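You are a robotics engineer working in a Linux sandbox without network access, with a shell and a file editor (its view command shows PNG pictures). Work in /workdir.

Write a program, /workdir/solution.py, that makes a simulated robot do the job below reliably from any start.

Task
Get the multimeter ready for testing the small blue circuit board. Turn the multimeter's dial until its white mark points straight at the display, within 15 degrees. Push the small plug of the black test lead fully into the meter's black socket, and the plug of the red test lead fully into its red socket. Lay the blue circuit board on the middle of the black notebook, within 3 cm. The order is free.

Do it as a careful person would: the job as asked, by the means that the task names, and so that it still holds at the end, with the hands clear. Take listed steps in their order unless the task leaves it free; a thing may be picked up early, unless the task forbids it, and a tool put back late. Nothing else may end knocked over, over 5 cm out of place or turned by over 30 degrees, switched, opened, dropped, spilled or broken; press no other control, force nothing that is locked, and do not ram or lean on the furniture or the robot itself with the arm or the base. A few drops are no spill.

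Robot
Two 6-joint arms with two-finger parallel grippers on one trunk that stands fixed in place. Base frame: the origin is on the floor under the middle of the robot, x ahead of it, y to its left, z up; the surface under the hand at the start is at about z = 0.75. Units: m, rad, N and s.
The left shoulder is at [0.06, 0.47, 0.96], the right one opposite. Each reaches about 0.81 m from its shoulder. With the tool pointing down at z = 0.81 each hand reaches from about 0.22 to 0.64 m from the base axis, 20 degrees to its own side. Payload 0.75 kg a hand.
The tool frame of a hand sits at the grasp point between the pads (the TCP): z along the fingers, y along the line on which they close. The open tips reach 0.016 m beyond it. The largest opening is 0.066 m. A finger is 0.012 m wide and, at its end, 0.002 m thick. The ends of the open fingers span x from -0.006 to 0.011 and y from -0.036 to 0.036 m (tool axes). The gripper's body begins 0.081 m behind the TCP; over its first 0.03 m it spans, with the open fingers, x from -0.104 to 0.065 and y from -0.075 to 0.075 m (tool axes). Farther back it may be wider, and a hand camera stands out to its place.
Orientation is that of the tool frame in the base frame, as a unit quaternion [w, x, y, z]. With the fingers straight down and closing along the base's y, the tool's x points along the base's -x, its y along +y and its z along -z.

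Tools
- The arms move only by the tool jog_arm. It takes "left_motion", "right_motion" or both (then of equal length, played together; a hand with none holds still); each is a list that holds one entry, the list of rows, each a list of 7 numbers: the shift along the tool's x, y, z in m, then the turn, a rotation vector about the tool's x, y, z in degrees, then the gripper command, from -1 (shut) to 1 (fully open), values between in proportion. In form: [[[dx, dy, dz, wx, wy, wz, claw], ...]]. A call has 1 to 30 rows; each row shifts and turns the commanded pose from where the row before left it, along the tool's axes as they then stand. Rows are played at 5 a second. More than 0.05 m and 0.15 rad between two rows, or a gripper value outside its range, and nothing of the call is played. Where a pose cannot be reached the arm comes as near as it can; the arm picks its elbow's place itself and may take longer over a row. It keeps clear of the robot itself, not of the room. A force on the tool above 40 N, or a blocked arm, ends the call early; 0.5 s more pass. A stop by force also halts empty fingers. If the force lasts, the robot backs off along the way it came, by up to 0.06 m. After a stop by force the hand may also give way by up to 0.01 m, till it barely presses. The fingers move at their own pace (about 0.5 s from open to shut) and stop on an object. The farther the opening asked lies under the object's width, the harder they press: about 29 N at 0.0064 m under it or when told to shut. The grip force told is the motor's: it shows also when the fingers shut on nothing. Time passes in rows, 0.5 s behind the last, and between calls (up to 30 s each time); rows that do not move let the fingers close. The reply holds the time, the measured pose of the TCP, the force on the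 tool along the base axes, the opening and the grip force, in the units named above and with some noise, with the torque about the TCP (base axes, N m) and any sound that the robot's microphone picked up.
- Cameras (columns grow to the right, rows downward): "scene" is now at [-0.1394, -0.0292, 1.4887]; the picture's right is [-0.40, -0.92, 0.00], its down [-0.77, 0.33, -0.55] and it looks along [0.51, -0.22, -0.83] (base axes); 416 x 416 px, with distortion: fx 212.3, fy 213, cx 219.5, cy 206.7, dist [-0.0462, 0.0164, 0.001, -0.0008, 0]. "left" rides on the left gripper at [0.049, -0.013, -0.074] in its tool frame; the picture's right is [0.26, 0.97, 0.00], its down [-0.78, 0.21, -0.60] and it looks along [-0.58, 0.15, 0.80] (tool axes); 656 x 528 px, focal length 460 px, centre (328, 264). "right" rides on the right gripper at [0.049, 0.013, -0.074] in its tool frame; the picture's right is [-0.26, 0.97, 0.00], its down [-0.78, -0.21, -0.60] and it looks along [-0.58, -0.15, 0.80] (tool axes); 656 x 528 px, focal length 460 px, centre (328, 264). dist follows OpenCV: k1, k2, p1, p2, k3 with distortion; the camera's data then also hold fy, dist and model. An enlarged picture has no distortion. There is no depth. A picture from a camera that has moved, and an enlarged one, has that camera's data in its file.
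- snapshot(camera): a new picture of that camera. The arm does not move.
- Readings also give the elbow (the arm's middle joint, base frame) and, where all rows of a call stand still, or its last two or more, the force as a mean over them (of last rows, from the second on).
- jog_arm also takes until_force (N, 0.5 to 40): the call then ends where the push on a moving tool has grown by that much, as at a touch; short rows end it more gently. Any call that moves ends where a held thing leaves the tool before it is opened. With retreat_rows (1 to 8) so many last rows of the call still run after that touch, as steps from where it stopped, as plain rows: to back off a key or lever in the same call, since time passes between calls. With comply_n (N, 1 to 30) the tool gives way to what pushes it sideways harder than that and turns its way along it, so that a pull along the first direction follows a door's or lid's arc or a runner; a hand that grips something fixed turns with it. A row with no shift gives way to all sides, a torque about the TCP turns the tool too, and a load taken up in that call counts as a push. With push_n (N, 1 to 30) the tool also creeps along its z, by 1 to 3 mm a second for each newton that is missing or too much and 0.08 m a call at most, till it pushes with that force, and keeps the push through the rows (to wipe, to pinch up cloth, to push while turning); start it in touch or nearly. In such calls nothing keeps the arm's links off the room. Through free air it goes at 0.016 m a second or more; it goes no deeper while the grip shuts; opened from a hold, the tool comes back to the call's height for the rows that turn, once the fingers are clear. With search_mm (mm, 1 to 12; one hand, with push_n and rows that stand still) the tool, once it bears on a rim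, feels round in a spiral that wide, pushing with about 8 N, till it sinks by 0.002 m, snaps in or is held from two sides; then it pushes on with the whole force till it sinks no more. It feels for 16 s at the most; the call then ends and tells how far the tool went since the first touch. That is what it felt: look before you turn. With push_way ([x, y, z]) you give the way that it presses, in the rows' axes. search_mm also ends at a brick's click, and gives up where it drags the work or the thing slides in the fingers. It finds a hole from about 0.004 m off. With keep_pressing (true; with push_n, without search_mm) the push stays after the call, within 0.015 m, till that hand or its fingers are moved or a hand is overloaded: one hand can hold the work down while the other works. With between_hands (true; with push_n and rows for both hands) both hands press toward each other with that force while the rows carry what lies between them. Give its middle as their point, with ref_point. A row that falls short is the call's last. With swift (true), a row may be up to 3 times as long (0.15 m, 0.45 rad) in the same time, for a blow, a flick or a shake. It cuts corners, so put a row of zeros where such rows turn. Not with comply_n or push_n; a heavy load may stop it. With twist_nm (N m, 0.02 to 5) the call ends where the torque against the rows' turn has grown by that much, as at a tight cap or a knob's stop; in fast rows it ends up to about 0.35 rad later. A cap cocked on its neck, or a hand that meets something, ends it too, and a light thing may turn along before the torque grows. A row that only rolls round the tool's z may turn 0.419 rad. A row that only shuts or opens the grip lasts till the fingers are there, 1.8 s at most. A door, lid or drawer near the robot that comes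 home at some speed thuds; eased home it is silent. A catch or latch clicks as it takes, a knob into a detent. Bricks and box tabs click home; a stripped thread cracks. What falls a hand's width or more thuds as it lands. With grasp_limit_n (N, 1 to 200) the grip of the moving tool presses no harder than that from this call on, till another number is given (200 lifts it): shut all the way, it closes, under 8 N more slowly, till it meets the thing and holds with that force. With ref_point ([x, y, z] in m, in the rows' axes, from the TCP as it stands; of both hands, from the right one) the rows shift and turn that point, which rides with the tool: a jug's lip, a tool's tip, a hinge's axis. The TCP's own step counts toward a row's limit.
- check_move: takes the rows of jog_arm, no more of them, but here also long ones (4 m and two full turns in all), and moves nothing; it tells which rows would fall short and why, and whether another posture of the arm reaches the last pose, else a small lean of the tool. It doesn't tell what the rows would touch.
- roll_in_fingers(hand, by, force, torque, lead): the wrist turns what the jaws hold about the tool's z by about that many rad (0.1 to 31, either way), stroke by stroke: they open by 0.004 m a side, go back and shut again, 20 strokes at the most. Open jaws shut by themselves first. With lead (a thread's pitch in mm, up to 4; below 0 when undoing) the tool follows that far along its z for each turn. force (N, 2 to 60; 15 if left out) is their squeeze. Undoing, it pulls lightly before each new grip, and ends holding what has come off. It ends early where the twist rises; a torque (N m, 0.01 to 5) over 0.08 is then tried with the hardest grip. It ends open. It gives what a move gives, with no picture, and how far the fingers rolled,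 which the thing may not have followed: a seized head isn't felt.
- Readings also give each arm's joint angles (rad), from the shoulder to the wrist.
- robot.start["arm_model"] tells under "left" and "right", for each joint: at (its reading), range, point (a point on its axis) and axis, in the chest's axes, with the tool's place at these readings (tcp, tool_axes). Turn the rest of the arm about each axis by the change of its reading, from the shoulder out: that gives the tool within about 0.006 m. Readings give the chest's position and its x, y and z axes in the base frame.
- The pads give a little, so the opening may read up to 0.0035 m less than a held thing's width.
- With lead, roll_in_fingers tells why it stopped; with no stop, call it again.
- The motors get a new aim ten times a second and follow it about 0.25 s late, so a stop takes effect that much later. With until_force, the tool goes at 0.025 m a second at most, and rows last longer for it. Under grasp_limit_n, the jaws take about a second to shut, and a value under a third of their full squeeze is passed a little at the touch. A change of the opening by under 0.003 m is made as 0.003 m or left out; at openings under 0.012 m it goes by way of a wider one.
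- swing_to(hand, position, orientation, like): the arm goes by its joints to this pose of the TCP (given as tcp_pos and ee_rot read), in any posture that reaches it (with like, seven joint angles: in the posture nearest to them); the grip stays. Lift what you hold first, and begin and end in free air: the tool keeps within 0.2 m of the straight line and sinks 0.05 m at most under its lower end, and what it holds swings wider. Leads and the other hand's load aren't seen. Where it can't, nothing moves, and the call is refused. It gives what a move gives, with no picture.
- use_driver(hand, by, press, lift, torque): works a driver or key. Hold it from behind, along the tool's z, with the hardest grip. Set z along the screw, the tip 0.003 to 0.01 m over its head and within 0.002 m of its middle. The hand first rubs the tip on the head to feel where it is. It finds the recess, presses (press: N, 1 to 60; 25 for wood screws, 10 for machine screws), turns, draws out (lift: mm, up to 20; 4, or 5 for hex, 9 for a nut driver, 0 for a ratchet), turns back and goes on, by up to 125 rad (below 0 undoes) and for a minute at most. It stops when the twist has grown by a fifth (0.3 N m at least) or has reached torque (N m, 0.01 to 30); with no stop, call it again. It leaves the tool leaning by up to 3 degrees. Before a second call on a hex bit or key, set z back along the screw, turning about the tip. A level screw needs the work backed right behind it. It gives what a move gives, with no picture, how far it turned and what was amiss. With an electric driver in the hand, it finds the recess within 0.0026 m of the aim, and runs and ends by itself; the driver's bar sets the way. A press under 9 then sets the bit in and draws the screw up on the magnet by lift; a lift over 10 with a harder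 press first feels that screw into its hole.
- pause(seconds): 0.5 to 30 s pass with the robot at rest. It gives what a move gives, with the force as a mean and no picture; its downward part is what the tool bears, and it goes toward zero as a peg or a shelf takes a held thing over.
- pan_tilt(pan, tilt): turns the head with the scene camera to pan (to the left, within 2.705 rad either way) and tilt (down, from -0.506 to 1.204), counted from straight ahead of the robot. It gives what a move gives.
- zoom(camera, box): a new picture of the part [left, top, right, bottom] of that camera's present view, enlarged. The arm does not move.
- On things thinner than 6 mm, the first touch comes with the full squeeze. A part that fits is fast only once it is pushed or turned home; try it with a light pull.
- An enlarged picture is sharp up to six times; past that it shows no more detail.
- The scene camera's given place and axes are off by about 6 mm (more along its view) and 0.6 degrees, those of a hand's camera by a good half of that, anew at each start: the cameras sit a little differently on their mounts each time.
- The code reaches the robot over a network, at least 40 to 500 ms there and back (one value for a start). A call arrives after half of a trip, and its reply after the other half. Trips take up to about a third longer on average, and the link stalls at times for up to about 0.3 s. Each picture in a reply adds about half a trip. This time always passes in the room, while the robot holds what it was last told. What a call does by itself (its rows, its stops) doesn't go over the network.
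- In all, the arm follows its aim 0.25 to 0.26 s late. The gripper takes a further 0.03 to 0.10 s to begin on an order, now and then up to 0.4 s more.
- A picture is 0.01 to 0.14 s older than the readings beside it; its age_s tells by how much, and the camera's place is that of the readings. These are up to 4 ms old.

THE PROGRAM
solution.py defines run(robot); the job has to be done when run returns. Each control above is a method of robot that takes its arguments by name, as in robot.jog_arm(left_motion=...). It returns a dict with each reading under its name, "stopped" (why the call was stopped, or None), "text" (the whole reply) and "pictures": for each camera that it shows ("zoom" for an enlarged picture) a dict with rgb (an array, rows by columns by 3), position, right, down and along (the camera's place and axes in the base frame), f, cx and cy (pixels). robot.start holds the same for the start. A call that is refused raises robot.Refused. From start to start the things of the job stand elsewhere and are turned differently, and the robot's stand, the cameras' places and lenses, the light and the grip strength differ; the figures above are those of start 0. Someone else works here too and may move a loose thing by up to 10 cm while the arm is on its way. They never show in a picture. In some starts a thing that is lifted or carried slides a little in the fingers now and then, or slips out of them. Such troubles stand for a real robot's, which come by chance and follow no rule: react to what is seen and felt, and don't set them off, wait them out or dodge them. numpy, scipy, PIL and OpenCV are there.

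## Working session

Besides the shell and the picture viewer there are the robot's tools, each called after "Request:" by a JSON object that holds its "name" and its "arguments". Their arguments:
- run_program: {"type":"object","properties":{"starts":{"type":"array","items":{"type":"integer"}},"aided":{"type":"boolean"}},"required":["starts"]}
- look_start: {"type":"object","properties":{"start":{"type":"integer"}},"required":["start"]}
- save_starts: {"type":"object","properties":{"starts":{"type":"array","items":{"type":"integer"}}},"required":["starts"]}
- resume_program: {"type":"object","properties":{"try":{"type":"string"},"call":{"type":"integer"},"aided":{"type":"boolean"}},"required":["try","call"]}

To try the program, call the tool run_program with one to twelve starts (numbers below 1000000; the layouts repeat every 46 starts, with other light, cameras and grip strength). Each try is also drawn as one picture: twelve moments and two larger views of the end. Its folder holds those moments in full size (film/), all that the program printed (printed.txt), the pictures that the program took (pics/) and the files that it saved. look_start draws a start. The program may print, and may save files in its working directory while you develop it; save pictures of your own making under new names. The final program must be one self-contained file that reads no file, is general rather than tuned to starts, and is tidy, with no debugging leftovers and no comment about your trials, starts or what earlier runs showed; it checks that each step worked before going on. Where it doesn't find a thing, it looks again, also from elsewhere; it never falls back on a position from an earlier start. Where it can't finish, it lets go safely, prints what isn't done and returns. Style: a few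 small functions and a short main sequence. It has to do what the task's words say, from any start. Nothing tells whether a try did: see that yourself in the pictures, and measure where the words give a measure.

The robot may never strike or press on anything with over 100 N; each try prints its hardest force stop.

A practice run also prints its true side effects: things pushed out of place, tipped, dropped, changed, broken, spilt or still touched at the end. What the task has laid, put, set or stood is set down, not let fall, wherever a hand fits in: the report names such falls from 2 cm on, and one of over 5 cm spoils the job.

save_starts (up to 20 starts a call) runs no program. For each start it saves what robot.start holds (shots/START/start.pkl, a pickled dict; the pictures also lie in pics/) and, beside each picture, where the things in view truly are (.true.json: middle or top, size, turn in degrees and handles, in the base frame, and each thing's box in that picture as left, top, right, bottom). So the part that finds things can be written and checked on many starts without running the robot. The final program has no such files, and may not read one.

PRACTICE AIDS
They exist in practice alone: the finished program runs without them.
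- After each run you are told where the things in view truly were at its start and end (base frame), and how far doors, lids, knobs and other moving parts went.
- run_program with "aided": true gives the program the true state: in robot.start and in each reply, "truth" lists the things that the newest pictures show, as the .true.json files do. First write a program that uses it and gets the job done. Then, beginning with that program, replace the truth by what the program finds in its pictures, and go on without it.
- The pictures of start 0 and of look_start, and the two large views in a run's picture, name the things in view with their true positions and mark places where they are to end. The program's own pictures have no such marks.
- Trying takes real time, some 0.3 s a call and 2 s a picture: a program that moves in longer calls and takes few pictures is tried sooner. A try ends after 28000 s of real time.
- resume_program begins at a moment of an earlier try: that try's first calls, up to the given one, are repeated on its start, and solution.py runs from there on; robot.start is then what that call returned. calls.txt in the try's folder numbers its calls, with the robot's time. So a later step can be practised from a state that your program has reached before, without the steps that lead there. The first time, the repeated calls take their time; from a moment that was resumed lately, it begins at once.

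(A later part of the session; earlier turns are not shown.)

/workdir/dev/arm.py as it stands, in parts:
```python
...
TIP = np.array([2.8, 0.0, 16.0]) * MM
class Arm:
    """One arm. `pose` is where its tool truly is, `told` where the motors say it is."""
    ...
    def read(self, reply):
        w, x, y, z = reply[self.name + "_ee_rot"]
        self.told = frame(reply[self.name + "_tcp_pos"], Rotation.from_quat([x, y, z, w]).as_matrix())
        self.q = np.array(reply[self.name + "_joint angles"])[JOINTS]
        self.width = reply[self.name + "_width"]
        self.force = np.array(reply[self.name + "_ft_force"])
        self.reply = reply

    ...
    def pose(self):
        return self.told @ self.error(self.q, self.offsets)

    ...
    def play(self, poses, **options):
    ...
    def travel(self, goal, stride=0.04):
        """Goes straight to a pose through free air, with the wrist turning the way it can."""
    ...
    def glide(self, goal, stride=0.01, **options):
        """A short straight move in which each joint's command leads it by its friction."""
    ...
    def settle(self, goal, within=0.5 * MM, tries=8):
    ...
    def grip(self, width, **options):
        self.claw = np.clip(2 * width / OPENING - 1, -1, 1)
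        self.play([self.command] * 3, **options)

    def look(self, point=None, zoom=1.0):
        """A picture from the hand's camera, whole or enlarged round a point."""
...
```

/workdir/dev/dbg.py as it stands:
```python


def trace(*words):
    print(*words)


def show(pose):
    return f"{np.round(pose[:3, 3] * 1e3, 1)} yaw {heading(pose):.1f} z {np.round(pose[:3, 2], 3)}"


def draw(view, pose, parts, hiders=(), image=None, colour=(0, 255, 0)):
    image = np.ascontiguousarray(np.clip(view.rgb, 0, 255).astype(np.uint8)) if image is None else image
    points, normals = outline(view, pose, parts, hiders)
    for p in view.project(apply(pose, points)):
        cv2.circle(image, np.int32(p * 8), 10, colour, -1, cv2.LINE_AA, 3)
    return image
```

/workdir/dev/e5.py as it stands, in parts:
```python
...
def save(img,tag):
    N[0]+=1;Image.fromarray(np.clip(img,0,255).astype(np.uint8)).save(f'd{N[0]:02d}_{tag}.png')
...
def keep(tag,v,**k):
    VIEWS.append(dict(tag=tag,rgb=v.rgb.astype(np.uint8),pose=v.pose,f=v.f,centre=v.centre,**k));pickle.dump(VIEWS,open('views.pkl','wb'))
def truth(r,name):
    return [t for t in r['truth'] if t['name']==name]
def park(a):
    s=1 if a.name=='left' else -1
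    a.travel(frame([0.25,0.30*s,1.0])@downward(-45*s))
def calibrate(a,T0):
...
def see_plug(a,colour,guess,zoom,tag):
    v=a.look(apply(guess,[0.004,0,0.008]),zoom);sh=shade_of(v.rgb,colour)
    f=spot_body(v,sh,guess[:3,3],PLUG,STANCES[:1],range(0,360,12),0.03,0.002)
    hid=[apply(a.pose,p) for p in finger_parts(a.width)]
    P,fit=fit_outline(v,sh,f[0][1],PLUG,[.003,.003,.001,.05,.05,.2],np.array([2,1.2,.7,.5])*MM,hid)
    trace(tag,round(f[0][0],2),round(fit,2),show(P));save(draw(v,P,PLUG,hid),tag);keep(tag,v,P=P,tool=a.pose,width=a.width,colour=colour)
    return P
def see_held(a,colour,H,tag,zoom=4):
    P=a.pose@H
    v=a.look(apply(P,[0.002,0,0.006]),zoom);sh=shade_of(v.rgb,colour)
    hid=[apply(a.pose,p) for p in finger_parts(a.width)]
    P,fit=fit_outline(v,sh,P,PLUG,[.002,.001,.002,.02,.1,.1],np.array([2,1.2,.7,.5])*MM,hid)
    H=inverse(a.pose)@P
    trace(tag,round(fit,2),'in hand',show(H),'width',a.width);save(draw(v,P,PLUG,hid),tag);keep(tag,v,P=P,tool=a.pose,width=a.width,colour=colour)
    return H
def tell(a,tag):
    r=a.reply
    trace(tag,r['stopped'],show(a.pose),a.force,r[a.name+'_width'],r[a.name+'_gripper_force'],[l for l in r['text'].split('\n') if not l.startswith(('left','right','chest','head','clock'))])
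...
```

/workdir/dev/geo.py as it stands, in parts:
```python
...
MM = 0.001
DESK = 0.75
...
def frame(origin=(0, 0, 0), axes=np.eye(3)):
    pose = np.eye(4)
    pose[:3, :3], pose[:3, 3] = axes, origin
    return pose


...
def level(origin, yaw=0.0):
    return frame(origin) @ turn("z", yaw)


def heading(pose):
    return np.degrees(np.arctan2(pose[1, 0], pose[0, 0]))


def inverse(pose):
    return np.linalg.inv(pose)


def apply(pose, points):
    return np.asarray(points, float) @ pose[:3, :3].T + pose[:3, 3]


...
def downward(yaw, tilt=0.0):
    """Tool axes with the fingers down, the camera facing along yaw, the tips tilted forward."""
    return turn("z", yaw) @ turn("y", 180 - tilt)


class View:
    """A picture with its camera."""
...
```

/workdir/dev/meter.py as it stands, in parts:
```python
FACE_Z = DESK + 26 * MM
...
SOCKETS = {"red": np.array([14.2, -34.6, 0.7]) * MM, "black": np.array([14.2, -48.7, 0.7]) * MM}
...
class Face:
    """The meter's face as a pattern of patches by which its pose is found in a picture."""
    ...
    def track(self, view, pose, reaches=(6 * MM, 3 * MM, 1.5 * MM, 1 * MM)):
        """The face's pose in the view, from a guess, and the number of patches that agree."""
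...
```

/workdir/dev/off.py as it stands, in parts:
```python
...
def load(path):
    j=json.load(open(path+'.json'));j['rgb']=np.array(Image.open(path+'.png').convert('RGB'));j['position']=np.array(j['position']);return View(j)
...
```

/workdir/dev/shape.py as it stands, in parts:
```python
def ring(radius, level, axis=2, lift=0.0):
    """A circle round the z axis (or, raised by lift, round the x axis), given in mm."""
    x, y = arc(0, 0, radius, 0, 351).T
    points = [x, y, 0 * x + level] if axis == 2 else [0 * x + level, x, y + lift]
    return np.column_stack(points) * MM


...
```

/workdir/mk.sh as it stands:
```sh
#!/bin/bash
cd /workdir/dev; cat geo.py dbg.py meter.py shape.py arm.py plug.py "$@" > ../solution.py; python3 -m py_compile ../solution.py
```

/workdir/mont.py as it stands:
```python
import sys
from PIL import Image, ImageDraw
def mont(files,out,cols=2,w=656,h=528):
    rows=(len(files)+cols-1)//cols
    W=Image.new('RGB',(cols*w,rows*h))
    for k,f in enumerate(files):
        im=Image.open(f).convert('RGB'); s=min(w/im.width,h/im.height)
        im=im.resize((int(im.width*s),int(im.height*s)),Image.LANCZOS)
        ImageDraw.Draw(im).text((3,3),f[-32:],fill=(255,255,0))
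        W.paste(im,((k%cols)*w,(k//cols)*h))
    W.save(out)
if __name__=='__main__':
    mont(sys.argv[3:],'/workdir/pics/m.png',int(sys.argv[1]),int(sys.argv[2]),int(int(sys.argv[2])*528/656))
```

```bash
cd /workdir; cat dev/arm.py dev/plug.py dev/e5.py dev/off.py
```

```text
JOINTS = [0, 1, 3, 4, 5, 6]
OPENING = 66 * MM
TIP = np.array([2.8, 0.0, 16.0]) * MM


class Arm:
    """One arm. `pose` is where its tool truly is, `told` where the motors say it is."""

    def __init__(self, robot, name):
        self.robot, self.name = robot, name
        model = robot.start["arm_model"][name]
        chest = frame(robot.start["chest position"], np.transpose(robot.start["chest axes"]))
        self.zero = np.array(model["at"])[JOINTS]
        self.limits = np.array(model["range"])[JOINTS]
        self.points = apply(chest, np.array(model["point"])[JOINTS])
        axes = np.array(model["axis"])[JOINTS] @ chest[:3, :3].T
        self.axes = axes / norm(axes)[:, None]
        self.tool = chest @ frame(model["tcp"], Rotation.from_matrix(np.transpose(model["tool_axes"])).as_matrix())
        self.offsets, self.mount = np.zeros(6), np.zeros(3)
        self.leads = np.array([[-3, -22, -10, -3, -3, -4], [3, 10, 6, 4, 3, 3]]) * 0.001
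        self.read(robot.start)
        self.command, self.claw = self.told, 1.0
        self.lens = View(robot.start["pictures"][name])
        self.lens.pose = inverse(self.told) @ self.lens.pose

    def read(self, reply):
        w, x, y, z = reply[self.name + "_ee_rot"]
        self.told = frame(reply[self.name + "_tcp_pos"], Rotation.from_quat([x, y, z, w]).as_matrix())
        self.q = np.array(reply[self.name + "_joint angles"])[JOINTS]
        self.width = reply[self.name + "_width"]
        self.force = np.array(reply[self.name + "_ft_force"])
        self.reply = reply

    def forward(self, q):
        """The tool's pose at these joint angles, and the Jacobian in the tool's axes."""
        pose, axes, points = np.eye(4), [], []
        for axis, point, angle in zip(self.axes, self.points, q - self.zero):
            axes.append(pose[:3, :3] @ axis)
            points.append(apply(pose, point))
            rotation = cv2.Rodrigues(axis * angle)[0]
            pose = pose @ frame(point - rotation @ point, rotation)
        pose = pose @ self.tool
        shifts = np.cross(axes, pose[:3, 3] - points)
        return pose, np.hstack([shifts @ pose[:3, :3], np.array(axes) @ pose[:3, :3]]).T

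    def error(self, q, offsets):
        return inverse(self.forward(q)[0]) @ self.forward(q + offsets)[0]

    @property
    def pose(self):
        return self.told @ self.error(self.q, self.offsets)

    def joints_for(self, goal):
        """Elbow-up joint angles for a pose, or None where it is out of reach."""
        out = goal[:3, 3] - 0.2 * goal[:3, 2] - self.points[1]
        bearing = np.degrees(np.arctan2(out[1], out[0]))
        if norm(out) > 0.602:
            return None
        q = np.array([np.radians(bearing) * self.axes[0, 2], 0.5, 1.2, 0.0, 1.3, 0.0])
        q[5] = np.radians(wrap(heading(goal) - 180 - bearing)) * -self.axes[0, 2]
        for _ in range(30):
            pose, jacobian = self.forward(q)
            miss = step_to(pose, goal)
            if norm(miss) < 1e-5:
                inside = (q > self.limits[:, 0] + 0.05) & (q < self.limits[:, 1] - 0.05)
                return q if inside.all() else None
            q += np.clip(np.linalg.solve(jacobian, miss), -0.3, 0.3)
        return None

    def play(self, poses, **options):
        rows = []
        for pose in poses:
            step = step_to(self.command, pose)
            rows.append([*step[:3].tolist(), *np.degrees(step[3:]).tolist(), float(self.claw)])
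            self.command = pose
        for first in range(0, len(rows), 30):
            self.read(self.robot.jog_arm(**{self.name + "_motion": [rows[first:first + 30]]}, **options))
            if self.reply["stopped"]:
                return False
        return True

    def travel(self, goal, stride=0.04):
        """Goes straight to a pose through free air, with the wrist turning the way it can."""
        start, q = self.command, self.joints_for(goal) - self.offsets
        end = self.forward(q)[0]
        for count in range(1, 120):
            shares = np.arange(1, count + 1) / count
            poses = [frame(start[:3, 3] + (end - start)[:3, 3] * share,
                           self.forward(self.q + (q - self.q) * share)[0][:3, :3]) for share in shares]
            steps = np.array([step_to(a, b) for a, b in zip([start] + poses, poses)])
            if norm(steps[:, :3]).max() < stride and norm(steps[:, 3:]).max() < 0.14:
                return self.play(poses)

    def glide(self, goal, stride=0.01, **options):
        """A short straight move in which each joint's command leads it by its friction."""
        jacobian = self.forward(self.q)[1]
        miss = step_to(self.pose, goal)
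        change = np.linalg.solve(jacobian, step_to(self.told, self.told @ self.error(self.q, self.offsets)
                                                   @ nudged(np.eye(4), miss) @ inverse(self.error(self.q, self.offsets))))
        moving, side = abs(change) > 0.0006 / np.array([1, 1, 0.7, 0.3, 0.3, 0.1]), (change > 0).astype(int)
        lead = np.linalg.solve(jacobian, step_to(self.told, self.command))
        lead[moving] = self.leads[side, range(6)][moving]
        start = nudged(self.told, jacobian @ lead)
        count = int(max(norm(miss[:3]) / stride, norm(miss[3:]) / 0.1)) + 1
        poses = [nudged(start, jacobian @ change * k / count) for k in range(count + 1)]
        done = self.play(poses, **options)
        if done:
            lead = np.linalg.solve(self.forward(self.q)[1], step_to(self.told, self.command))
            self.leads[side[moving], moving] = lead[moving]
        return done

    def settle(self, goal, within=0.5 * MM, tries=8):
        for _ in range(tries):
            miss = step_to(self.pose, goal)
            trace("settle", np.round(miss * 1e3, 1), np.round(self.leads * 1e3).astype(int).tolist())
            if norm(miss[:3]) < within and norm(miss[3:]) < 40 * within:
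                return True
            self.glide(goal)
        return False

    def grip(self, width, **options):
        self.claw = np.clip(2 * width / OPENING - 1, -1, 1)
        self.play([self.command] * 3, **options)

    def look(self, point=None, zoom=1.0):
        """A picture from the hand's camera, whole or enlarged round a point."""
        if point is None:
            picture = self.robot.snapshot(camera=self.name)["pictures"][self.name]
        else:
            half = self.lens.size / zoom / 2
            middle = self.lens.project(apply(inverse(self.pose), point) - self.mount)
            middle = np.clip(middle, half, self.lens.size - half)
            corners = np.int32([*(middle - half), *(middle + half)]).tolist()
            picture = self.robot.zoom(camera=self.name, box=corners)["pictures"]["zoom"]
        view = View(picture)
        view.pose = self.pose @ frame(self.mount) @ inverse(self.told) @ view.pose
        return view

    def find_mount(self, views):
        """Finds the camera's shift on its mount from the open fingertips in several pictures."""
        bright = np.log(np.max([view.rgb.mean(-1) for view in views], 0) + 25)
        tips = [np.vstack([part[:4], (part[:4] + part[4:]) / 2]) for part in finger_parts(OPENING)]
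        roots = [np.vstack([0.55 * part[:4] + 0.45 * part[4:], part[4:]]) for part in finger_parts(OPENING)]
        fits = [fit_outline(self.lens, -bright, frame(start), tips, [0.01] * 3 + [0.001] * 3,
                            np.array([6, 4, 2, 1, 1]) * MM, roots)
                for start in np.array([[0, 0, 0], [0, -4, 0], [0, 4, 0], [-4, 0, 0], [4, 0, 0]]) * MM]
        pose, share = max(fits, key=lambda fit: fit[1])
        trace("mount", self.name, np.round(-pose[:3, 3] * 1e3, 1), np.round([f[1] for f in fits], 2))
        return -pose[:3, 3]

    def find_offsets(self, sights, meter):
        """Fits the joints' offsets so that all sights (q, told, meter from the tool) show one level meter."""
        def misses(x):
            pose = meter @ level(x[6:9], np.degrees(x[9]))
            steps = [step_to(pose, told @ self.error(q, x[:6]) @ seen) for q, told, seen in sights]
            prior = np.r_[x[:6] / [0.008, 0.01, 0.015, 0.05, 0.05, 0.05], (pose[2, 3] - FACE_Z) / MM]
            return np.r_[np.ravel(np.divide(steps, [0.7 * MM] * 3 + [0.006] * 3)), prior]

        fit = least_squares(misses, np.zeros(10), loss="soft_l1")
        trace("offsets", np.round(fit.x * 1e3, 1), np.round(abs(fit.fun[:-7]).reshape(-1, 6).max(1), 1))
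        return fit.x[:6], meter @ level(fit.x[6:9], np.degrees(fit.x[9]))


PLUG = [np.vstack([ring(4.5, 0), ring(4.5, 15)]),
        np.vstack([ring(3.3, 2, 0, 11), ring(3.3, 9, 0, 11), ring(2.2, 16.5, 0, 11)])]
STANCES = [np.eye(4), frame([0, 0, 4.5 * MM]) @ turn("x", 90), frame([0, 0, 4.5 * MM]) @ turn("x", -90)]


def shade_of(rgb, colour):
    """1 where a picture has the colour, 0 where it has not."""
    red, green, blue = np.moveaxis(cv2.GaussianBlur(rgb, (0, 0), 0.6) + 12, -1, 0)
    redness = np.clip(((red - green) / (red + green) - 0.13) / 0.2, 0, 1)
    if colour == "red":
        return redness
    if colour == "blue":
        return np.clip(((blue - red) / (blue + red) - 0.1) / 0.15, 0, 1)
    desk = np.percentile(red, 85)
    return np.clip((0.62 - red / desk) / 0.3, 0, 1) * (1 - redness)


def silhouette(view, parts, origin, scale, size):
    mask = np.zeros(size[::-1], np.uint8)
    for part in parts:
        order, pixels = hull_of(view, part)
        cv2.fillConvexPoly(mask, np.int32((pixels[order] - origin) * scale * 16), 255, cv2.LINE_AA, 4)
    return mask.astype(np.float32) / 255


def spot_body(view, shade, place, parts, stances, yaws, span, rim):
    """Poses near a place at which a body's silhouette fits the shade, best first, with scores."""
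    pitch = rim / 4
    scale = norm(place - view.pose[:3, 3]) / view.f / pitch
    small = cv2.resize(shade, None, fx=scale, fy=scale, interpolation=cv2.INTER_AREA)
    side = int(span / pitch)
    small = cv2.copyMakeBorder(small, *[side] * 4, cv2.BORDER_CONSTANT, value=0)
    origin = view.project(place) - side / scale
    found = []
    for stance in stances:
        for yaw in yaws:
            placed = [apply(level(place, yaw) @ stance, part) for part in parts]
            mask = silhouette(view, placed, origin, scale, (2 * side + 1,) * 2)
            around = cv2.dilate(mask, cv2.getStructuringElement(cv2.MORPH_ELLIPSE, (9, 9))) - mask
            scores = cv2.matchTemplate(small, mask / mask.sum() - around / around.sum(), cv2.TM_CCORR)
            _, score, _, pixel = cv2.minMaxLoc(scores)
            spot = view.on_plane((np.array(pixel) + 0.5) / scale - 0.5, frame(place))
            found.append((score, level(place + spot, yaw) @ stance))
    return sorted(found, key=lambda entry: -entry[0])


import pickle
from PIL import Image
np.set_printoptions(suppress=True,linewidth=200)
N=[0]
def save(img,tag):
    N[0]+=1;Image.fromarray(np.clip(img,0,255).astype(np.uint8)).save(f'd{N[0]:02d}_{tag}.png')
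VIEWS=[]
def keep(tag,v,**k):
    VIEWS.append(dict(tag=tag,rgb=v.rgb.astype(np.uint8),pose=v.pose,f=v.f,centre=v.centre,**k));pickle.dump(VIEWS,open('views.pkl','wb'))
def truth(r,name):
    return [t for t in r['truth'] if t['name']==name]
def park(a):
    s=1 if a.name=='left' else -1
    a.travel(frame([0.25,0.30*s,1.0])@downward(-45*s))
def calibrate(a,T0):
    F=Face(meter_sketch(FACE_HALF,FACE_PITCH))
    sh=a.points[1];b=np.degrees(np.arctan2(T0[1,3]-sh[1],T0[0,3]-sh[0]));out=np.array([np.cos(np.radians(b)),np.sin(np.radians(b)),0])
    S=[];V=[]
    for dy,tilt in [(60,-10),(0,-10),(-60,-10),(-40,15),(0,15),(40,15)]:
        for back in np.arange(0,0.12,0.01):
            g=frame(T0[:3,3]-back*out)@downward(b+dy,tilt)@frame([0.045,0,-0.09])
            if a.joints_for(g) is not None: break
        a.travel(g);v=a.look();V.append(v);s,T=spot_meter(v,T0);T,n=F.track(v,T)
        trace(dy,tilt,back,round(s,2),n)
        if n>=8: S.append((a.q,a.told,inverse(a.pose)@T,v,T,n))
    a.mount=a.find_mount(V)
    best=max(S,key=lambda s:s[5]);F=Face(best[3].plan(best[4],FACE_HALF,FACE_PITCH)[0])
    a.offsets,T=a.find_offsets([(q,told,frame(a.mount)@seen) for q,told,seen,*_ in S],T0)
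    return T,F
def see_plug(a,colour,guess,zoom,tag):
    v=a.look(apply(guess,[0.004,0,0.008]),zoom);sh=shade_of(v.rgb,colour)
    f=spot_body(v,sh,guess[:3,3],PLUG,STANCES[:1],range(0,360,12),0.03,0.002)
    hid=[apply(a.pose,p) for p in finger_parts(a.width)]
    P,fit=fit_outline(v,sh,f[0][1],PLUG,[.003,.003,.001,.05,.05,.2],np.array([2,1.2,.7,.5])*MM,hid)
    trace(tag,round(f[0][0],2),round(fit,2),show(P));save(draw(v,P,PLUG,hid),tag);keep(tag,v,P=P,tool=a.pose,width=a.width,colour=colour)
    return P
def see_held(a,colour,H,tag,zoom=4):
    P=a.pose@H
    v=a.look(apply(P,[0.002,0,0.006]),zoom);sh=shade_of(v.rgb,colour)
    hid=[apply(a.pose,p) for p in finger_parts(a.width)]
    P,fit=fit_outline(v,sh,P,PLUG,[.002,.001,.002,.02,.1,.1],np.array([2,1.2,.7,.5])*MM,hid)
    H=inverse(a.pose)@P
    trace(tag,round(fit,2),'in hand',show(H),'width',a.width);save(draw(v,P,PLUG,hid),tag);keep(tag,v,P=P,tool=a.pose,width=a.width,colour=colour)
    return H
def tell(a,tag):
    r=a.reply
    trace(tag,r['stopped'],show(a.pose),a.force,r[a.name+'_width'],r[a.name+'_gripper_force'],[l for l in r['text'].split('\n') if not l.startswith(('left','right','chest','head','clock'))])
def run(robot):
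    arms=[Arm(robot,'left'),Arm(robot,'right')]
    d=truth(robot.start,'range dial')[0];m=truth(robot.start,'multimeter')[0];p=truth(robot.start,'test lead plug')[0]
    T0=level([*d['pivot'][:2],FACE_Z],m['yaw'])
    for a in arms: park(a)
    a=arms[0];colour='red'
    T,F=calibrate(a,T0);trace(show(T))
    P=level([*p['centre'][:2],DESK],p['yaw']+180)@frame([-0.006,0,0])
    tilt=20
    def grasp(P): return level(P[:3,3],heading(P))@frame([0,0,0.007])@downward(180,tilt)@frame(-TIP)
    a.travel(grasp(P)@frame([0,0,-0.05]));P=see_plug(a,colour,P,3,'far')
    a.grip(0.03)
    a.travel(grasp(P)@frame([0,0,-0.025]));a.glide(grasp(P)@frame([0,0,-0.015]));P=see_plug(a,colour,P,3,'near')
    a.settle(grasp(P));P=see_plug(a,colour,P,4,'at');a.settle(grasp(P))
    H=inverse(a.pose)@P;trace('H',show(H))
    a.grip(0);tell(a,'shut');H=see_held(a,colour,H,'shut')
    a.glide(frame([0,0,0.045])@a.pose);tell(a,'lifted');H=see_held(a,colour,H,'lifted')
    b=arms[1]
    b.travel(frame(a.pose[:3,3]+[-0.03,-0.17,0.04])@downward(80,40));save(b.look(a.pose[:3,3]-[0,0,.02],3).rgb,'side')
    park(b)
    def goal(T,h,yaw=90): return T@level(SOCKETS[colour]+[0,0,h],yaw)@inverse(H)
    a.travel(goal(T,0.02));v=a.look();T,n=F.track(v,T);trace(n,show(T));save(v.rgb,'over');keep('over',v,T=T)
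    a.settle(goal(T,0.004));v=a.look();T,n=F.track(v,T);trace(n,show(T));H=see_held(a,colour,H,'above')
    a.settle(goal(T,0.003));v=a.look();T,n=F.track(v,T);trace(n,show(inverse(T@frame(SOCKETS[colour]))@a.pose@H))
    for h in (0,-0.003,-0.006,-0.01,-0.015,-0.02,-0.03,-0.04):
        dz=0.003 if h>-0.007 else 0.005
        if h==0: a.glide(goal(T,0))
        else: a.play([frame([0,0,-dz])@a.command])
        tell(a,f'push {h}')
        v=a.look();T1,n=F.track(v,T);H=see_held(a,colour,H,'push');trace(n,'meter',show(T1),'plug',show(inverse(T1@frame(SOCKETS[colour]))@a.pose@H))
        if a.reply['stopped']: break
    a.grip(0.02);a.glide(frame([0,0,0.05])@a.pose);a.grip(0.066)
    save(a.look(apply(T,SOCKETS[colour]),3).rgb,'end')
    r=robot.snapshot(camera='left');trace(truth(r,'test lead plug'))
import pickle,glob,json,sys,time
from PIL import Image
np.set_printoptions(suppress=True,linewidth=200,precision=4)
def load(path):
    j=json.load(open(path+'.json'));j['rgb']=np.array(Image.open(path+'.png').convert('RGB'));j['position']=np.array(j['position']);return View(j)
def unpack(d):
    v=View.__new__(View);v.rgb=d['rgb'].astype(np.float32);v.pose=d['pose'];v.f=d['f'];v.centre=d['centre'];v.size=np.array(v.rgb.shape[1::-1]);return v
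def sheet(ims,cols,w=480,out='/workdir/pics/m.png'):
    h=int(w*ims[0].shape[0]/ims[0].shape[1]);W=Image.new('RGB',(cols*w,h*((len(ims)+cols-1)//cols)))
    for k,im in enumerate(ims): W.paste(Image.fromarray(np.clip(im,0,255).astype(np.uint8)).resize((w,h),Image.LANCZOS),((k%cols)*w,(k//cols)*h))
    W.save(out)
```

View /workdir/start0/pics/000_scene.png

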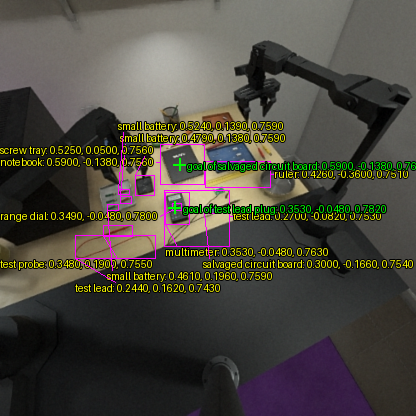

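```bash
cd /workdir; cat summ.py; python3 summ.py 1 | cut -c1-260; ls runs/007_start1; cat runs/007_start1/printed.txt | cut -c1-220 | tail -60
```

```text
import json,glob,pickle,sys
for i in map(int,sys.argv[1:]):
    s=pickle.load(open(f'shots/{i}/start.pkl','rb'))
    print('---',i,s['left_tcp_pos'],s['right_tcp_pos'],s['head pan, tilt'],s['pictures']['scene']['position'],s['pictures']['scene']['f'],s['pictures']['scene']['rgb'].shape,s['pictures']['left']['f'],s['pictures']['left']['rgb'].shape)
    seen=set()
    for c in ['scene','left','right']:
        t=json.load(open(f'shots/{i}/pics/000_{c}.true.json'))
        for o in t['things']:
            k=(o['name'],tuple(o.get('centre',o.get('top',[]))))
            if k in seen: continue
            seen.add(k)
            if any(w in o['name'] for w in ['dial','multim','board','noteb','test','plug']):
                print('  ',o['name'],o.get('centre'),o.get('size'),o.get('yaw'),o.get('now',''),o.get('tilt',''))
--- 1 [0.3393, 0.1027, 1.046] [0.3659, -0.2026, 1.0501] [-0.126, 1.051] [-0.1381 -0.0086  1.4843] 176.0 (416, 416, 3) 459.9 (528, 656, 3)
   range dial [0.417, 0.065, 0.78] None None 45.0 
   multimeter [0.417, 0.069, 0.763] [0.068, 0.126, 0.026] 4.0  0
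   test lead plug [0.38, -0.029, 0.757] [0.021, 0.009, 0.015] -94.0  1
   salvaged circuit board [0.42, -0.127, 0.754] [0.042, 0.032, 0.008] -109.0  0
   notebook [0.583, -0.048, 0.756] [0.155, 0.21, 0.013] -89.0  0
   test probe [0.341, -0.21, 0.756] [0.112, 0.013, 0.013] -90.0  13
   spare circuit board [0.42, -0.19, 0.754] [0.042, 0.032, 0.008] -90.0  0
   test lead [0.35, 0.198, 0.752] None None  
   test probe [0.403, 0.24, 0.755] [0.112, 0.013, 0.013] -89.0  23
calls.txt
d01_far.png
d02_near.png
d03_at.png
d04_shut.png
d05_lifted.png
d06_side.png
d07_over.png
d08_above.png
d09_push.png
d10_push.png
d11_push.png
d12_push.png
d13_push.png
d14_push.png
d15_push.png
d16_push.png
d17_end.png
film
film.png
pics
printed.txt
solution.py
views.pkl
settle [-0.7 -0.2  0.6 -4.6  0.6 -5.2] [[-3, -38, 0, -2, -6, -1], [4, 7, 9, 1, -6, 5]]
at 0.79 0.58 [367.9 -48.7 753.9] yaw 83.1 z [-0.008  0.141  0.99 ]
settle [ 0.9 -0.4  1.4  5.   2.5  7.8] [[-3, -38, 0, -3, -3, -1], [3, 7, 9, 1, -6, 5]]
settle [-0.3 -0.9  1.2  9.1 -1.1  0. ] [[-3, -38, -7, -3, -3, -7], [3, 12, 9, 1, 1, 5]]
settle [ 0.9 -0.5 -0.9  2.8  0.1 -3.8] [[-5, -38, -1, -3, -3, -8], [3, 8, 9, 5, 1, 5]]
settle [-0.3 -0.6 -0.6 -2.8 -2.  -2.9] [[-4, -43, -1, -3, -3, -8], [3, 8, 17, 5, 1, 5]]
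settle [-0.6  1.1  0.9 -3.9 -3.5 -1. ] [[-4, -39, -1, -3, -8, -8], [3, 8, 14, 5, 1, 5]]
settle [-0.   0.5 -0.6  0.1  4.5  0.2] [[-4, -39, -7, -3, 0, -8], [3, 10, 14, 5, 1, 5]]
settle [ 0.3 -0.3 -0.8  4.8 -1.8 -0.7] [[-4, -39, -6, 3, 0, -8], [3, 8, 14, 5, 5, 5]]
settle [-1.   1.1  0.  -2.1 -2.3  0.4] [[-4, -37, -6, 3, 0, -8], [3, 8, 8, 5, 5, 5]]
H [ 5.4  0.5 23.4] yaw -0.0 z [-0.211 -0.031 -0.977]
shut None [368.2 -46.  777.7] yaw 83.0 z [-0.049 -0.34  -0.939] [-12.1  17.9   2.8] 0.0077 27.9 []
shut 0.59 in hand [ 6.3 -0.3 21.5] yaw -0.3 z [-0.156 -0.021 -0.987] width 0.0077
lifted None [366.8 -47.4 823. ] yaw 82.9 z [-0.053 -0.345 -0.937] [-0.4 -0.3 -8.2] 0.0077 28.3 []
lifted 0.55 in hand [ 6.  -0.4 21.8] yaw 0.1 z [-0.164 -0.027 -0.986] width 0.0077
28 [408.6  49.  776.3] yaw 1.7 z [0.004 0.005 1.   ]
settle [ 6.6  1.3 19.2  4.4  2.7 -7.6] [[-4, -37, -4, 2, 0, -8], [3, 9, 8, 5, 8, -1]]
settle [ 0.9  1.5  2.  -3.4  1.   6.6] [[-5, -37, -4, 2, -5, -8], [3, 12, 8, 0, 8, -1]]
settle [ 1.6 -0.2  1.6 -1.6  8.2 -1.5] [[-4, -37, -4, -6, -5, -2], [3, 14, 8, 0, 8, -1]]
settle [ 1.3 -0.5  0.8  3.7  5.2 -4.7] [[-4, -37, -4, -6, -5, -2], [2, 15, 8, 0, 8, -1]]
settle [ 0.8  0.   0.8  1.8  1.  -7.6] [[-4, -37, -4, -6, -5, -2], [2, 16, 8, 0, 8, -1]]
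settle [ 0.1  0.4  0.6 -2.2 -3.3 -0.3] [[-5, -37, -4, -6, -5, -2], [2, 15, 14, 0, 8, -1]]
settle [-0.3 -0.4  0.7 -0.4 -1.9  5.1] [[-4, -37, -4, -6, -9, -2], [2, 15, 16, 0, 8, -1]]
settle [-0.5 -0.2  0.6  5.2  0.7  1.1] [[-4, -37, -4, -6, -2, -2], [2, 15, 7, 0, 8, -1]]
23 [408.9  48.9 777. ] yaw 1.6 z [0.005 0.003 1.   ]
above 0.79 in hand [11.3 -1.4 15.8] yaw -2.3 z [-0.369 -0.021 -0.929] width 0.0076
settle [  -1.9    1.2    5.2    8.6 -212.4   40.8] [[-4, -37, -5, -6, -2, -2], [2, 16, 7, 4, 6, -1]]
settle [ 2.7 -4.4  3.7 19.8  0.3 20.2] [[-4, -30, -5, -6, -13, -5], [2, 16, 10, 5, 6, -1]]
settle [ 3.2 -4.7  3.1 14.  17.7  5.1] [[1, -30, -5, -6, -13, -3], [2, 20, 13, -4, 6, -1]]
settle [ 2.7 -4.   3.4 11.1 16.5 -3.1] [[1, -30, -5, -14, -13, -3], [7, 24, 16, -4, 18, -1]]
settle [ 1.1 -2.3  3.7  5.1  4.2 -6.9] [[1, -30, -5, -12, -13, -3], [10, 28, 20, -4, 16, 4]]
settle [ 1.  -2.2  3.8  5.4  1.4 -4.1] [[1, -30, -5, -12, -13, -3], [12, 32, 26, -4, 16, 6]]
settle [ 1.2 -2.4  3.6  8.8  3.9 -1.7] [[1, -30, -5, -12, -11, -3], [15, 38, 27, 0, 16, 6]]
settle [ 1.  -1.6  3.8  2.4  5.7  2.3] [[1, -30, -5, -12, -11, -3], [18, 43, 27, -3, 13, 6]]
21 [ 3.2 -0.8  6.6] yaw 90.1 z [ 0.007 -0.007  1.   ]
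push 0 None [423.1  10.2 802.9] yaw 89.6 z [-0.01  -0.375 -0.927] [ 16.8 -13.6  -0.2] 0.0078 27.8 []
push 0.65 in hand [ 7.7 -0.8 18.1] yaw -0.7 z [-0.128 -0.039 -0.991] width 0.0078
26 meter [406.9  49.5 776.7] yaw 1.2 z [0.001 0.005 1.   ] plug [ 0.2 -4.7  5.6] yaw 89.1 z [-0.026  0.248  0.968]
push -0.003 None [422.7   9.9 803. ] yaw 89.2 z [-0.008 -0.377 -0.926] [13.7 -8.3  3.8] 0.0078 27.6 []
push 0.54 in hand [ 7.9 -1.  17.3] yaw -0.1 z [-0.106 -0.039 -0.994] width 0.0078
26 meter [406.9  49.3 776.9] yaw 1.2 z [0.002 0.004 1.   ] plug [-0.2 -4.2  6.3] yaw 88.1 z [-0.03   0.274  0.961]
push -0.006 None [421.2   8.1 803.1] yaw 89.1 z [-0.008 -0.38  -0.925] [ 8.7 -4.8  5. ] 0.0078 28.2 []
push 0.53 in hand [ 8.8 -1.3 14.7] yaw 1.2 z [-0.061 -0.05  -0.997] width 0.0078
27 meter [406.9  49.  777.3] yaw 1.1 z [0.004 0.004 1.   ] plug [-1.9 -4.   8.1] yaw 86.6 z [-0.041  0.32   0.947]
push -0.01 None [418.8   4.8 803. ] yaw 88.6 z [-0.007 -0.385 -0.923] [1.  1.5 7.6] 0.0078 27.7 []
push 0.67 in hand [ 7.8 -0.4 18.8] yaw -1.4 z [-0.169 -0.021 -0.985] width 0.0078
26 meter [407.1  48.9 777.1] yaw 1.1 z [0.003 0.003 1.   ] plug [-3.7 -9.8  4.7] yaw 89.0 z [-0.017  0.221  0.975]
push -0.015 None [419.6   4.4 802.8] yaw 88.7 z [-0.003 -0.39  -0.921] [ 0.9  2.2 10.2] 0.0078 28.0 []
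push 0.67 in hand [ 7.  -0.7 20.4] yaw -2.4 z [-0.206  0.029 -0.978] width 0.0078
24 meter [407.2  48.8 777.2] yaw 1.1 z [0.004 0.003 1.   ] plug [ -3.3 -11.5   3.3] yaw 90.0 z [0.027 0.188 0.982]
push -0.02 None [420.6   2.9 802.6] yaw 88.7 z [ 0.002 -0.396 -0.918] [ 0.8  1.8 13.3] 0.0078 28.3 []
push 0.68 in hand [ 7.1 -0.7 20.9] yaw -2.9 z [-0.25   0.068 -0.966] width 0.0078
24 meter [407.9  48.  777.1] yaw 1.3 z [0.004 0.003 1.   ] plug [ -3.1 -12.5   2.6] yaw 90.4 z [0.06  0.147 0.987]
push -0.03 None [420.7   1.5 802.7] yaw 88.7 z [ 0.005 -0.401 -0.916] [ 0.8  0.  16.2] 0.0078 28.4 []
push 0.67 in hand [ 6.8 -1.  22.1] yaw -4.6 z [-0.295  0.1   -0.95 ] width 0.0078
25 meter [407.7  47.1 778. ] yaw 1.3 z [ 0.005 -0.012  1.   ] plug [ -3.1 -13.8   1.7] yaw 92.0 z [0.087 0.119 0.989]
push -0.04 None [420.8  -0.2 802.9] yaw 88.6 z [ 0.007 -0.407 -0.913] [-7.8  9.9 21. ] 0.0077 27.8 []
push 0.7 in hand [ 6.5 -0.5 22.9] yaw -4.4 z [-0.315  0.1   -0.944] width 0.0077
25 meter [408.3  45.4 781.2] yaw 1.4 z [ 0.004 -0.067  0.998] plug [ -3.1 -14.6   0.7] yaw 91.7 z [0.087 0.159 0.983]
[{'name': 'test lead plug', 'centre': [0.424, 0.023, 0.783], 'size': [0.021, 0.009, 0.015], 'yaw': -81.0, 'tilt': 6, 'foot_top_z': [0.775, 0.792]}]
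```

```bash
cd /workdir; python3 mont.py 3 440 runs/007_start1/d02_near.png runs/007_start1/d03_at.png runs/007_start1/d05_lifted.png runs/007_start1/d06_side.png runs/007_start1/d07_over.png runs/007_start1/d08_above.png; tail -20 runs/007_start1/calls.txt | cut -c1-200
```

```text
75 85.1 s jog_arm
76 85.2 s snapshot
77 86.1 s zoom
78 87.4 s jog_arm
79 87.5 s snapshot
80 88.3 s zoom
81 89.5 s jog_arm
82 89.6 s snapshot
83 90.3 s zoom
84 91.6 s jog_arm
85 91.7 s snapshot
86 92.5 s zoom
87 93.8 s jog_arm
88 93.9 s snapshot
89 94.7 s zoom
90 96.6 s jog_arm
91 98.4 s jog_arm
92 100.0 s jog_arm
93 100.0 s zoom
94 100.4 s snapshot
```

View /workdir/pics/m.png

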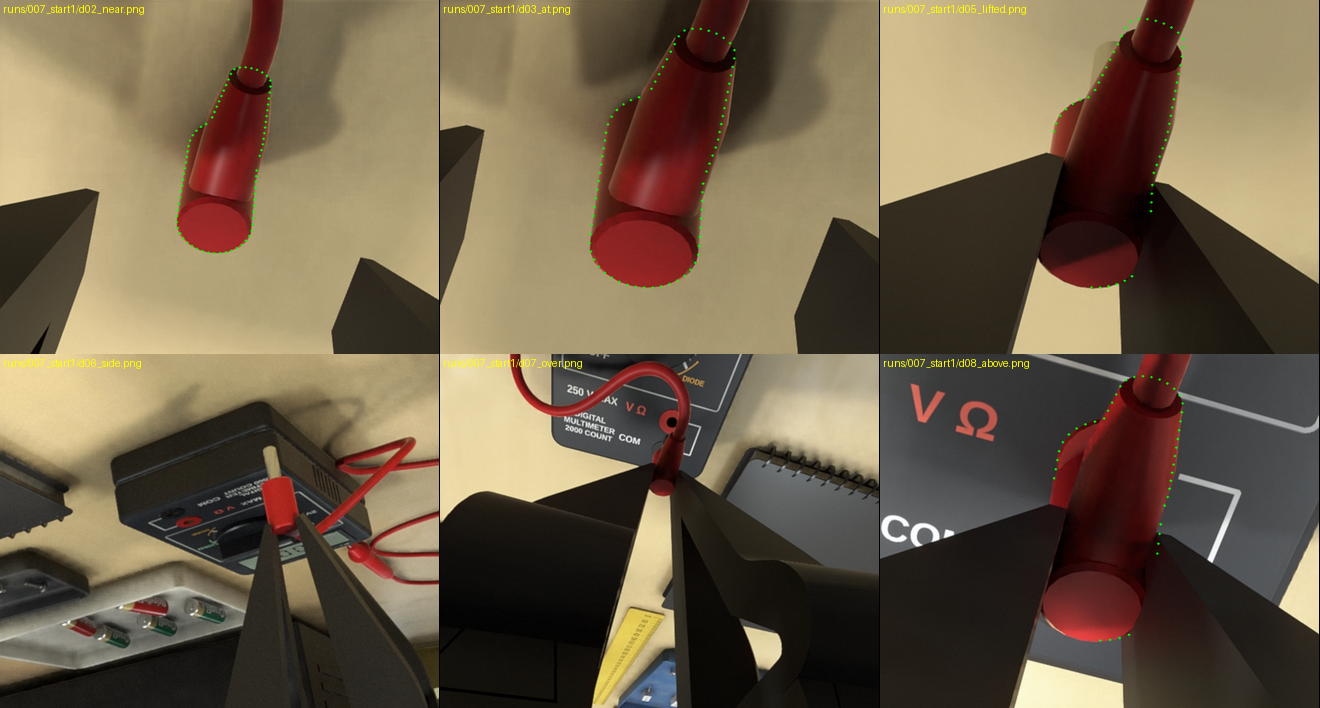

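```bash
cd /workdir; python3 - <<'E'
s=open('dev/plug.py').read()
old=s[s.index('PLUG = ['):s.index('STANCES')]
new='''PLUG = [np.vstack([ring(4.5, 0), ring(4.5, 14.55), ring(4.1, 14.95)]),
        np.vstack([ring(3.87, 2, 0, 10.5), ring(3.53, 12.1, 0, 10.5), ring(2.33, 18.1, 0, 10.5)])]
'''
open('dev/plug.py','w').write(s.replace(old,new))
e=open('dev/e5.py').read()
lib=e[:e.index('def run(robot)')]
lib=lib.replace("[.002,.001,.002,.02,.1,.1],np.array([2,1.2,.7,.5])*MM","[.0005,.0005,.0005,.01,.03,.03],np.array([1.2,.7,.5])*MM")
lib+='''
import base64
def checkpoint(tag,arms,**k):
    st=[{n:v for n,v in a.__dict__.items() if n not in('robot','reply','lens')}|{'lensd':a.lens.__dict__} for a in arms]
    if 'F' in k: k['F']=k['F'].__dict__
    pickle.dump((st,k),open(f'ck_{tag}.pkl','wb'));trace('checkpoint',tag,arms[0].reply.get('clock'),arms[1].reply.get('clock'))
def restore(robot,path):
    st,k=pickle.load(open(path,'rb'));arms=[]
    for s in st:
        a=Arm.__new__(Arm);a.lens=View.__new__(View);a.lens.__dict__=s.pop('lensd');a.__dict__.update(s);a.robot=robot;a.reply={};arms.append(a)
    if 'F' in k:
        F=Face.__new__(Face);F.__dict__=k['F'];k['F']=F
    return arms,k
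'''
open('dev/xlib.py','w').write(lib)
open('dev/e6.py','w').write('''
def run(robot):
    arms=[Arm(robot,'left'),Arm(robot,'right')]
    d=truth(robot.start,'range dial')[0];m=truth(robot.start,'multimeter')[0];p=truth(robot.start,'test lead plug')[0]
    T0=level([*d['pivot'][:2],FACE_Z],m['yaw'])
    for a in arms: park(a)
    a=arms[0];colour='red'
    T,F=calibrate(a,T0);trace(show(T))
    P=level([*p['centre'][:2],DESK],p['yaw']+180)@frame([-0.006,0,0])
    tilt=20
    def grasp(P): return level(P[:3,3],heading(P))@frame([0,0,0.007])@downward(180,tilt)@frame(-TIP)
    a.travel(grasp(P)@frame([0,0,-0.05]));P=see_plug(a,colour,P,3,'far')
    a.grip(0.03)
    a.travel(grasp(P)@frame([0,0,-0.025]));a.glide(grasp(P)@frame([0,0,-0.015]));P=see_plug(a,colour,P,3,'near')
    a.settle(grasp(P),1*MM,3);P=see_plug(a,colour,P,4,'at');a.settle(grasp(P),1*MM,3)
    H=inverse(a.pose)@P;trace('H',show(H))
    a.grip(0);tell(a,'shut');H=see_held(a,colour,H,'shut')
    a.glide(frame([0,0,0.045])@a.pose);tell(a,'lifted');H=see_held(a,colour,H,'lifted')
    def goal(T,h,yaw=90): return T@level(SOCKETS[colour]+[0,0,h],yaw)@inverse(H)
    a.travel(goal(T,0.02));v=a.look();T,n=F.track(v,T);trace(n,show(T));save(v.rgb,'over');keep('over',v,T=T)
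    a.settle(goal(T,0.004),1*MM,4);v=a.look();T,n=F.track(v,T);trace(n,show(T));see_held(a,colour,H,'above')
    a.settle(goal(T,0.003),.7*MM,4);v=a.look();T,n=F.track(v,T);trace(n,show(inverse(T@frame(SOCKETS[colour]))@a.pose@H))
    a.play([a.command]);checkpoint('above',arms,T=T,F=F,H=H)
    way=(-H[:3,2]).tolist()
    a.play([a.command]*5,push_n=25,push_way=way,search_mm=5);tell(a,'search');trace(a.reply['text'])
    v=a.look();T1,n=F.track(v,T);H1=see_held(a,colour,H,'push');trace(n,'meter',show(T1),'plug',show(inverse(T1@frame(SOCKETS[colour]))@a.pose@H))
    save(v.rgb,'pushed')
    a.command=a.told
    a.grip(0.02);a.glide(frame([0,0,0.05])@a.pose);a.grip(0.066)
    save(a.look(apply(T,SOCKETS[colour]),3).rgb,'end')
    r=robot.snapshot(camera='left');trace(truth(r,'test lead plug'),truth(r,'multimeter'))
''')
E
./mk.sh xlib.py e6.py
```

```text
(no output)
```

Request:
{"name": "run_program", "arguments": {"starts": [1], "aided": true}}

```text
start 1: the program ran to its end; ended at 60 s after 48 calls; force stops 0; side effects: none; picture: runs/008_start1/film.png
truly, at the start (base frame, m): range dial middle [0.417, 0.065, 0.78], turned to 45.0 degrees (shut 0.0, open 270.0); multimeter middle [0.417, 0.069, 0.763], turned 4.0 degrees; test lead plug middle [0.38, -0.029, 0.757], turned -94.0 degrees; salvaged circuit board middle [0.42, -0.127, 0.754], turned -109.0 degrees; notebook middle [0.583, -0.048, 0.756], turned -89.0 degrees; test probe middle [0.341, -0.21, 0.756], turned -90.0 degrees; spare circuit board middle [0.42, -0.19, 0.754], turned -90.0 degrees; test lead middle [0.35, 0.198, 0.752]; test probe middle [0.403, 0.24, 0.755], turned -89.0 degrees; ruler middle [0.476, -0.31, 0.751], turned -90.0 degrees; glass fuse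 middle [0.542, -0.253, 0.757], turned -98.0 degrees; small battery middle [0.529, 0.188, 0.759], turned -78.0 degrees; case screw middle [0.552, 0.107, 0.756], turned 50.0 degrees; small battery middle [0.511, 0.246, 0.759], turned -87.0 degrees; case screw middle [0.566, 0.097, 0.756], turned -50.0 degrees; steel parts dish middle [0.35, -0.43, 0.771], turned -90.0 degrees
truly, at the end (base frame, m): range dial middle [0.43, 0.054, 0.78], turned to 45.0 degrees (shut 0.0, open 270.0); multimeter middle [0.429, 0.058, 0.763], turned 5.0 degrees; test lead plug middle [0.446, 0.027, 0.784], turned -86.0 degrees; salvaged circuit board middle [0.42, -0.127, 0.754], turned -109.0 degrees; notebook middle [0.613, -0.054, 0.756], turned -89.0 degrees; case screw middle [0.552, 0.107, 0.756], turned 50.0 degrees; screw tray middle [0.575, 0.1, 0.756], turned -94.0 degrees; case screw middle [0.594, 0.094, 0.756], turned -10.0 degrees; small battery middle [0.529, 0.188, 0.759], turned -78.0 degrees; test lead middle [0.358, 0.203, 0.756]; small battery middle [0.574, 0.189, 0.759], turned -98.0 degrees; spare circuit board middle [0.42, -0.19, 0.754], turned -90.0 degrees; battery tray middle [0.56, 0.22, 0.758], turned -88.0 degrees; test probe middle [0.403, 0.24, 0.755], turned -89.0 degrees; small battery middle [0.545, 0.245, 0.759], turned -91.0 degrees; test probe middle [0.341, -0.21, 0.756], turned -90.0 degrees
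truly, parts that move: range dial turns from 0 (shut) to 270 (open) degrees: 45 at the start, 45 to 45 on the way, 45 at the end
 22.1] yaw -0.5 z [-0.314  0.013 -0.949] width 0.0078
settle [ 0.   0.4  1.7 -0.1  0.3  5.5] [[-3, -36, -7, -6, -5, -6], [4, 10, 13, -2, 4, -1]]
settle [ 0.3  0.7  0.5  3.3 -1.3  0.3] [[-3, -36, -11, -6, -5, -6], [4, 14, 13, -2, 4, -1]]
settle [ 1.1 -0.1 -0.7 -1.8 -2.1 -3.7] [[-5, -36, 0, -6, -5, -6], [4, 7, 13, 0, -3, -1]]
settle [-1.2  0.7 -0.4 -3.6 -5.1  1.3] [[-5, -37, 0, -6, -10, -6], [4, 7, 13, 0, -3, -1]]
26 [0.4 0.2 2.3] yaw 90.3 z [0.003 0.002 1.   ]
checkpoint above 48.2 3.6
search stopped in row 5 (left hand): it sank and bears again, or is held from two sides; the commanded pose is now the measured one [436.4   6.8 800.2] yaw 91.1 z [ 0.067 -0.364 -0.929] [-4.7  4.6 -0.5] 0.008 28.3 ['the left tool went since the first touch: [0.0045, -0.0038, -0.0029]', 'heard: snap', 'stopped in row 5 (left hand): it sank and bears again, or is held from two sides; the commanded pose is now the measured one']
clock: 53.5
left_tcp_pos: [0.4414, 0.0207, 0.7938]
left_ee_rot: [0.137, 0.675, 0.721, -0.077]
left_ft_force: [-4.7, 4.6, -0.5]
left_mean force: [5.29, -6.23, 8.92]
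left_ft_torque: [-0.35, -0.28, 0.07]
left_width: 0.008
left_gripper_force: 28.3
left_joint angles: [0.822, 0.841, 0.0, 1.183, 0.18, 0.84, -0.785]
left_elbow: [0.239, 0.277, 1.1153]
right_tcp_pos: [0.2513, -0.2996, 1.0005]
right_ee_rot: [0.0, -0.381, 0.925, 0.001]
right_ft_force: [-0.2, -0.7, 1.7]
right_mean force: [1.94, 1.95, -0.51]
right_ft_torque: [-0.06, 0.09, 0.02]
right_width: 0.066
right_gripper_force: 0.1
right_joint angles: [0.728, -0.318, 0.0, 2.101, 0.002, 1.358, -0.056]
right_elbow: [0.0319, -0.4951, 1.2639]
left joints allow a turn about the tool's z of: [2.269, -3.84]
the left tool went since the first touch: [0.0045, -0.0038, -0.0029]
chest position: [-0.0001, 0.0, 0.9599]
chest axes: [[1.0, 0.0, 0.0], [0.0, 1.0, 0.0], [0.0, 0.0, 1.0]]
head pan, tilt: [-0.126, 1.051]
heard: snap
stopped in row 5 (left hand): it sank and bears again, or is held from two sides; the commanded pose is now the measured one
push 0.64 in hand [ 4.6  0.2 22. ] yaw 0.1 z [-0.305  0.    -0.952] width 0.008
0 meter [408.4  48.2 776.9] yaw 0.6 z [0.002 0.003 1.   ] plug [ 14.6 -10.8  -0.5] yaw 91.3 z [-0.06   0.075  0.995]
[{'name': 'test lead plug', 'centre': [0.446, 0.027, 0.784], 'size': [0.021, 0.009, 0.015], 'yaw': -86.0, 'tilt': 0, 'foot_top_z': [0.777, 0.792]}] [{'name': 'multimeter', 'centre': [0.429, 0.058, 0.763], 'size': [0.068, 0.126, 0.026], 'yaw': 5.0, 'tilt': 0, 'foot_top_z': [0.75, 0.776]}]
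```

```bash
cd /workdir; tail -16 runs/008_start1/calls.txt; grep -v settle runs/008_start1/printed.txt | head -24 | cut -c1-200; ls runs/008_start1 | head -30; python3 mont.py 3 440 runs/008_start1/d0[5-9]*.png runs/008_start1/d1*.png
```

```text
33 41.4 s snapshot
34 42.2 s zoom
35 43.6 s jog_arm
36 44.5 s jog_arm
37 45.5 s jog_arm
38 46.6 s jog_arm
39 46.7 s snapshot
40 48.2 s jog_arm
41 53.5 s jog_arm
42 53.6 s snapshot
43 53.8 s zoom
44 55.9 s jog_arm
45 57.6 s jog_arm
46 59.0 s jog_arm
47 59.1 s zoom
48 59.5 s snapshot
60 -10 0.0 0.24 13
0 -10 0.0 0.23 14
-60 -10 0.0 0.21 14
-40 15 0.0 0.2 0
0 15 0.0 0.19 0
40 15 0.0 0.28 13
mount left [ 1.2 -0.2 -6.6] [0.83 0.83 0.83 0.83 0.83]
offsets [  0.   -1.8  -4.   95.6 -20.5 -91.3  -8.2 -16.2   0.1 -43.1] [2.  0.5 2.8 1.1]
[410.   48.3 776.1] yaw 1.5 z [0. 0. 1.]
far 0.73 0.82 [368.1 -50.6 751.6] yaw 84.2 z [-0.001  0.029  1.   ]
near 0.84 0.74 [368.2 -50.3 751.8] yaw 84.2 z [0.004 0.032 0.999]
at 0.82 0.69 [368.  -50.  751.8] yaw 84.0 z [0.002 0.043 0.999]
H [ 5.1 -0.  22.6] yaw 0.4 z [-0.301 -0.002 -0.954]
shut None [368.6 -47.8 775. ] yaw 84.3 z [-0.031 -0.34  -0.94 ] [-9.7 15.2  4.6] 0.0078 27.9 []
shut 0.61 in hand [ 5.4 -0.3 22.7] yaw 0.4 z [-0.306 -0.    -0.952] width 0.0078
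lifted None [366.6 -47.3 812.7] yaw 84.1 z [-0.04  -0.333 -0.942] [ 0.8  0.3 -8.2] 0.0078 27.9 []
lifted 0.62 in hand [ 5.  -0.2 22.7] yaw 0.2 z [-0.291 -0.    -0.957] width 0.0078
25 [408.7  49.  776.8] yaw 1.4 z [0.    0.003 1.   ]
28 [409.1  47.5 776.9] yaw 0.9 z [0.003 0.004 1.   ]
above 0.64 in hand [ 5.6 -0.5 22.1] yaw -0.5 z [-0.314  0.013 -0.949] width 0.0078
26 [0.4 0.2 2.3] yaw 90.3 z [0.003 0.002 1.   ]
checkpoint above 48.2 3.6
search stopped in row 5 (left hand): it sank and bears again, or is held from two sides; the commanded pose is now the measured one [436.4   6.8 800.2] yaw 91.1 z [ 0.067 -0.364 -0.929] [-4.7  4.6 -0.
clock: 53.5
calls.txt
ck_above.pkl
d01_far.png
d02_near.png
d03_at.png
d04_shut.png
d05_lifted.png
d06_over.png
d07_above.png
d08_push.png
d09_pushed.png
d10_end.png
film
film.png
pics
printed.txt
solution.py
views.pkl
```

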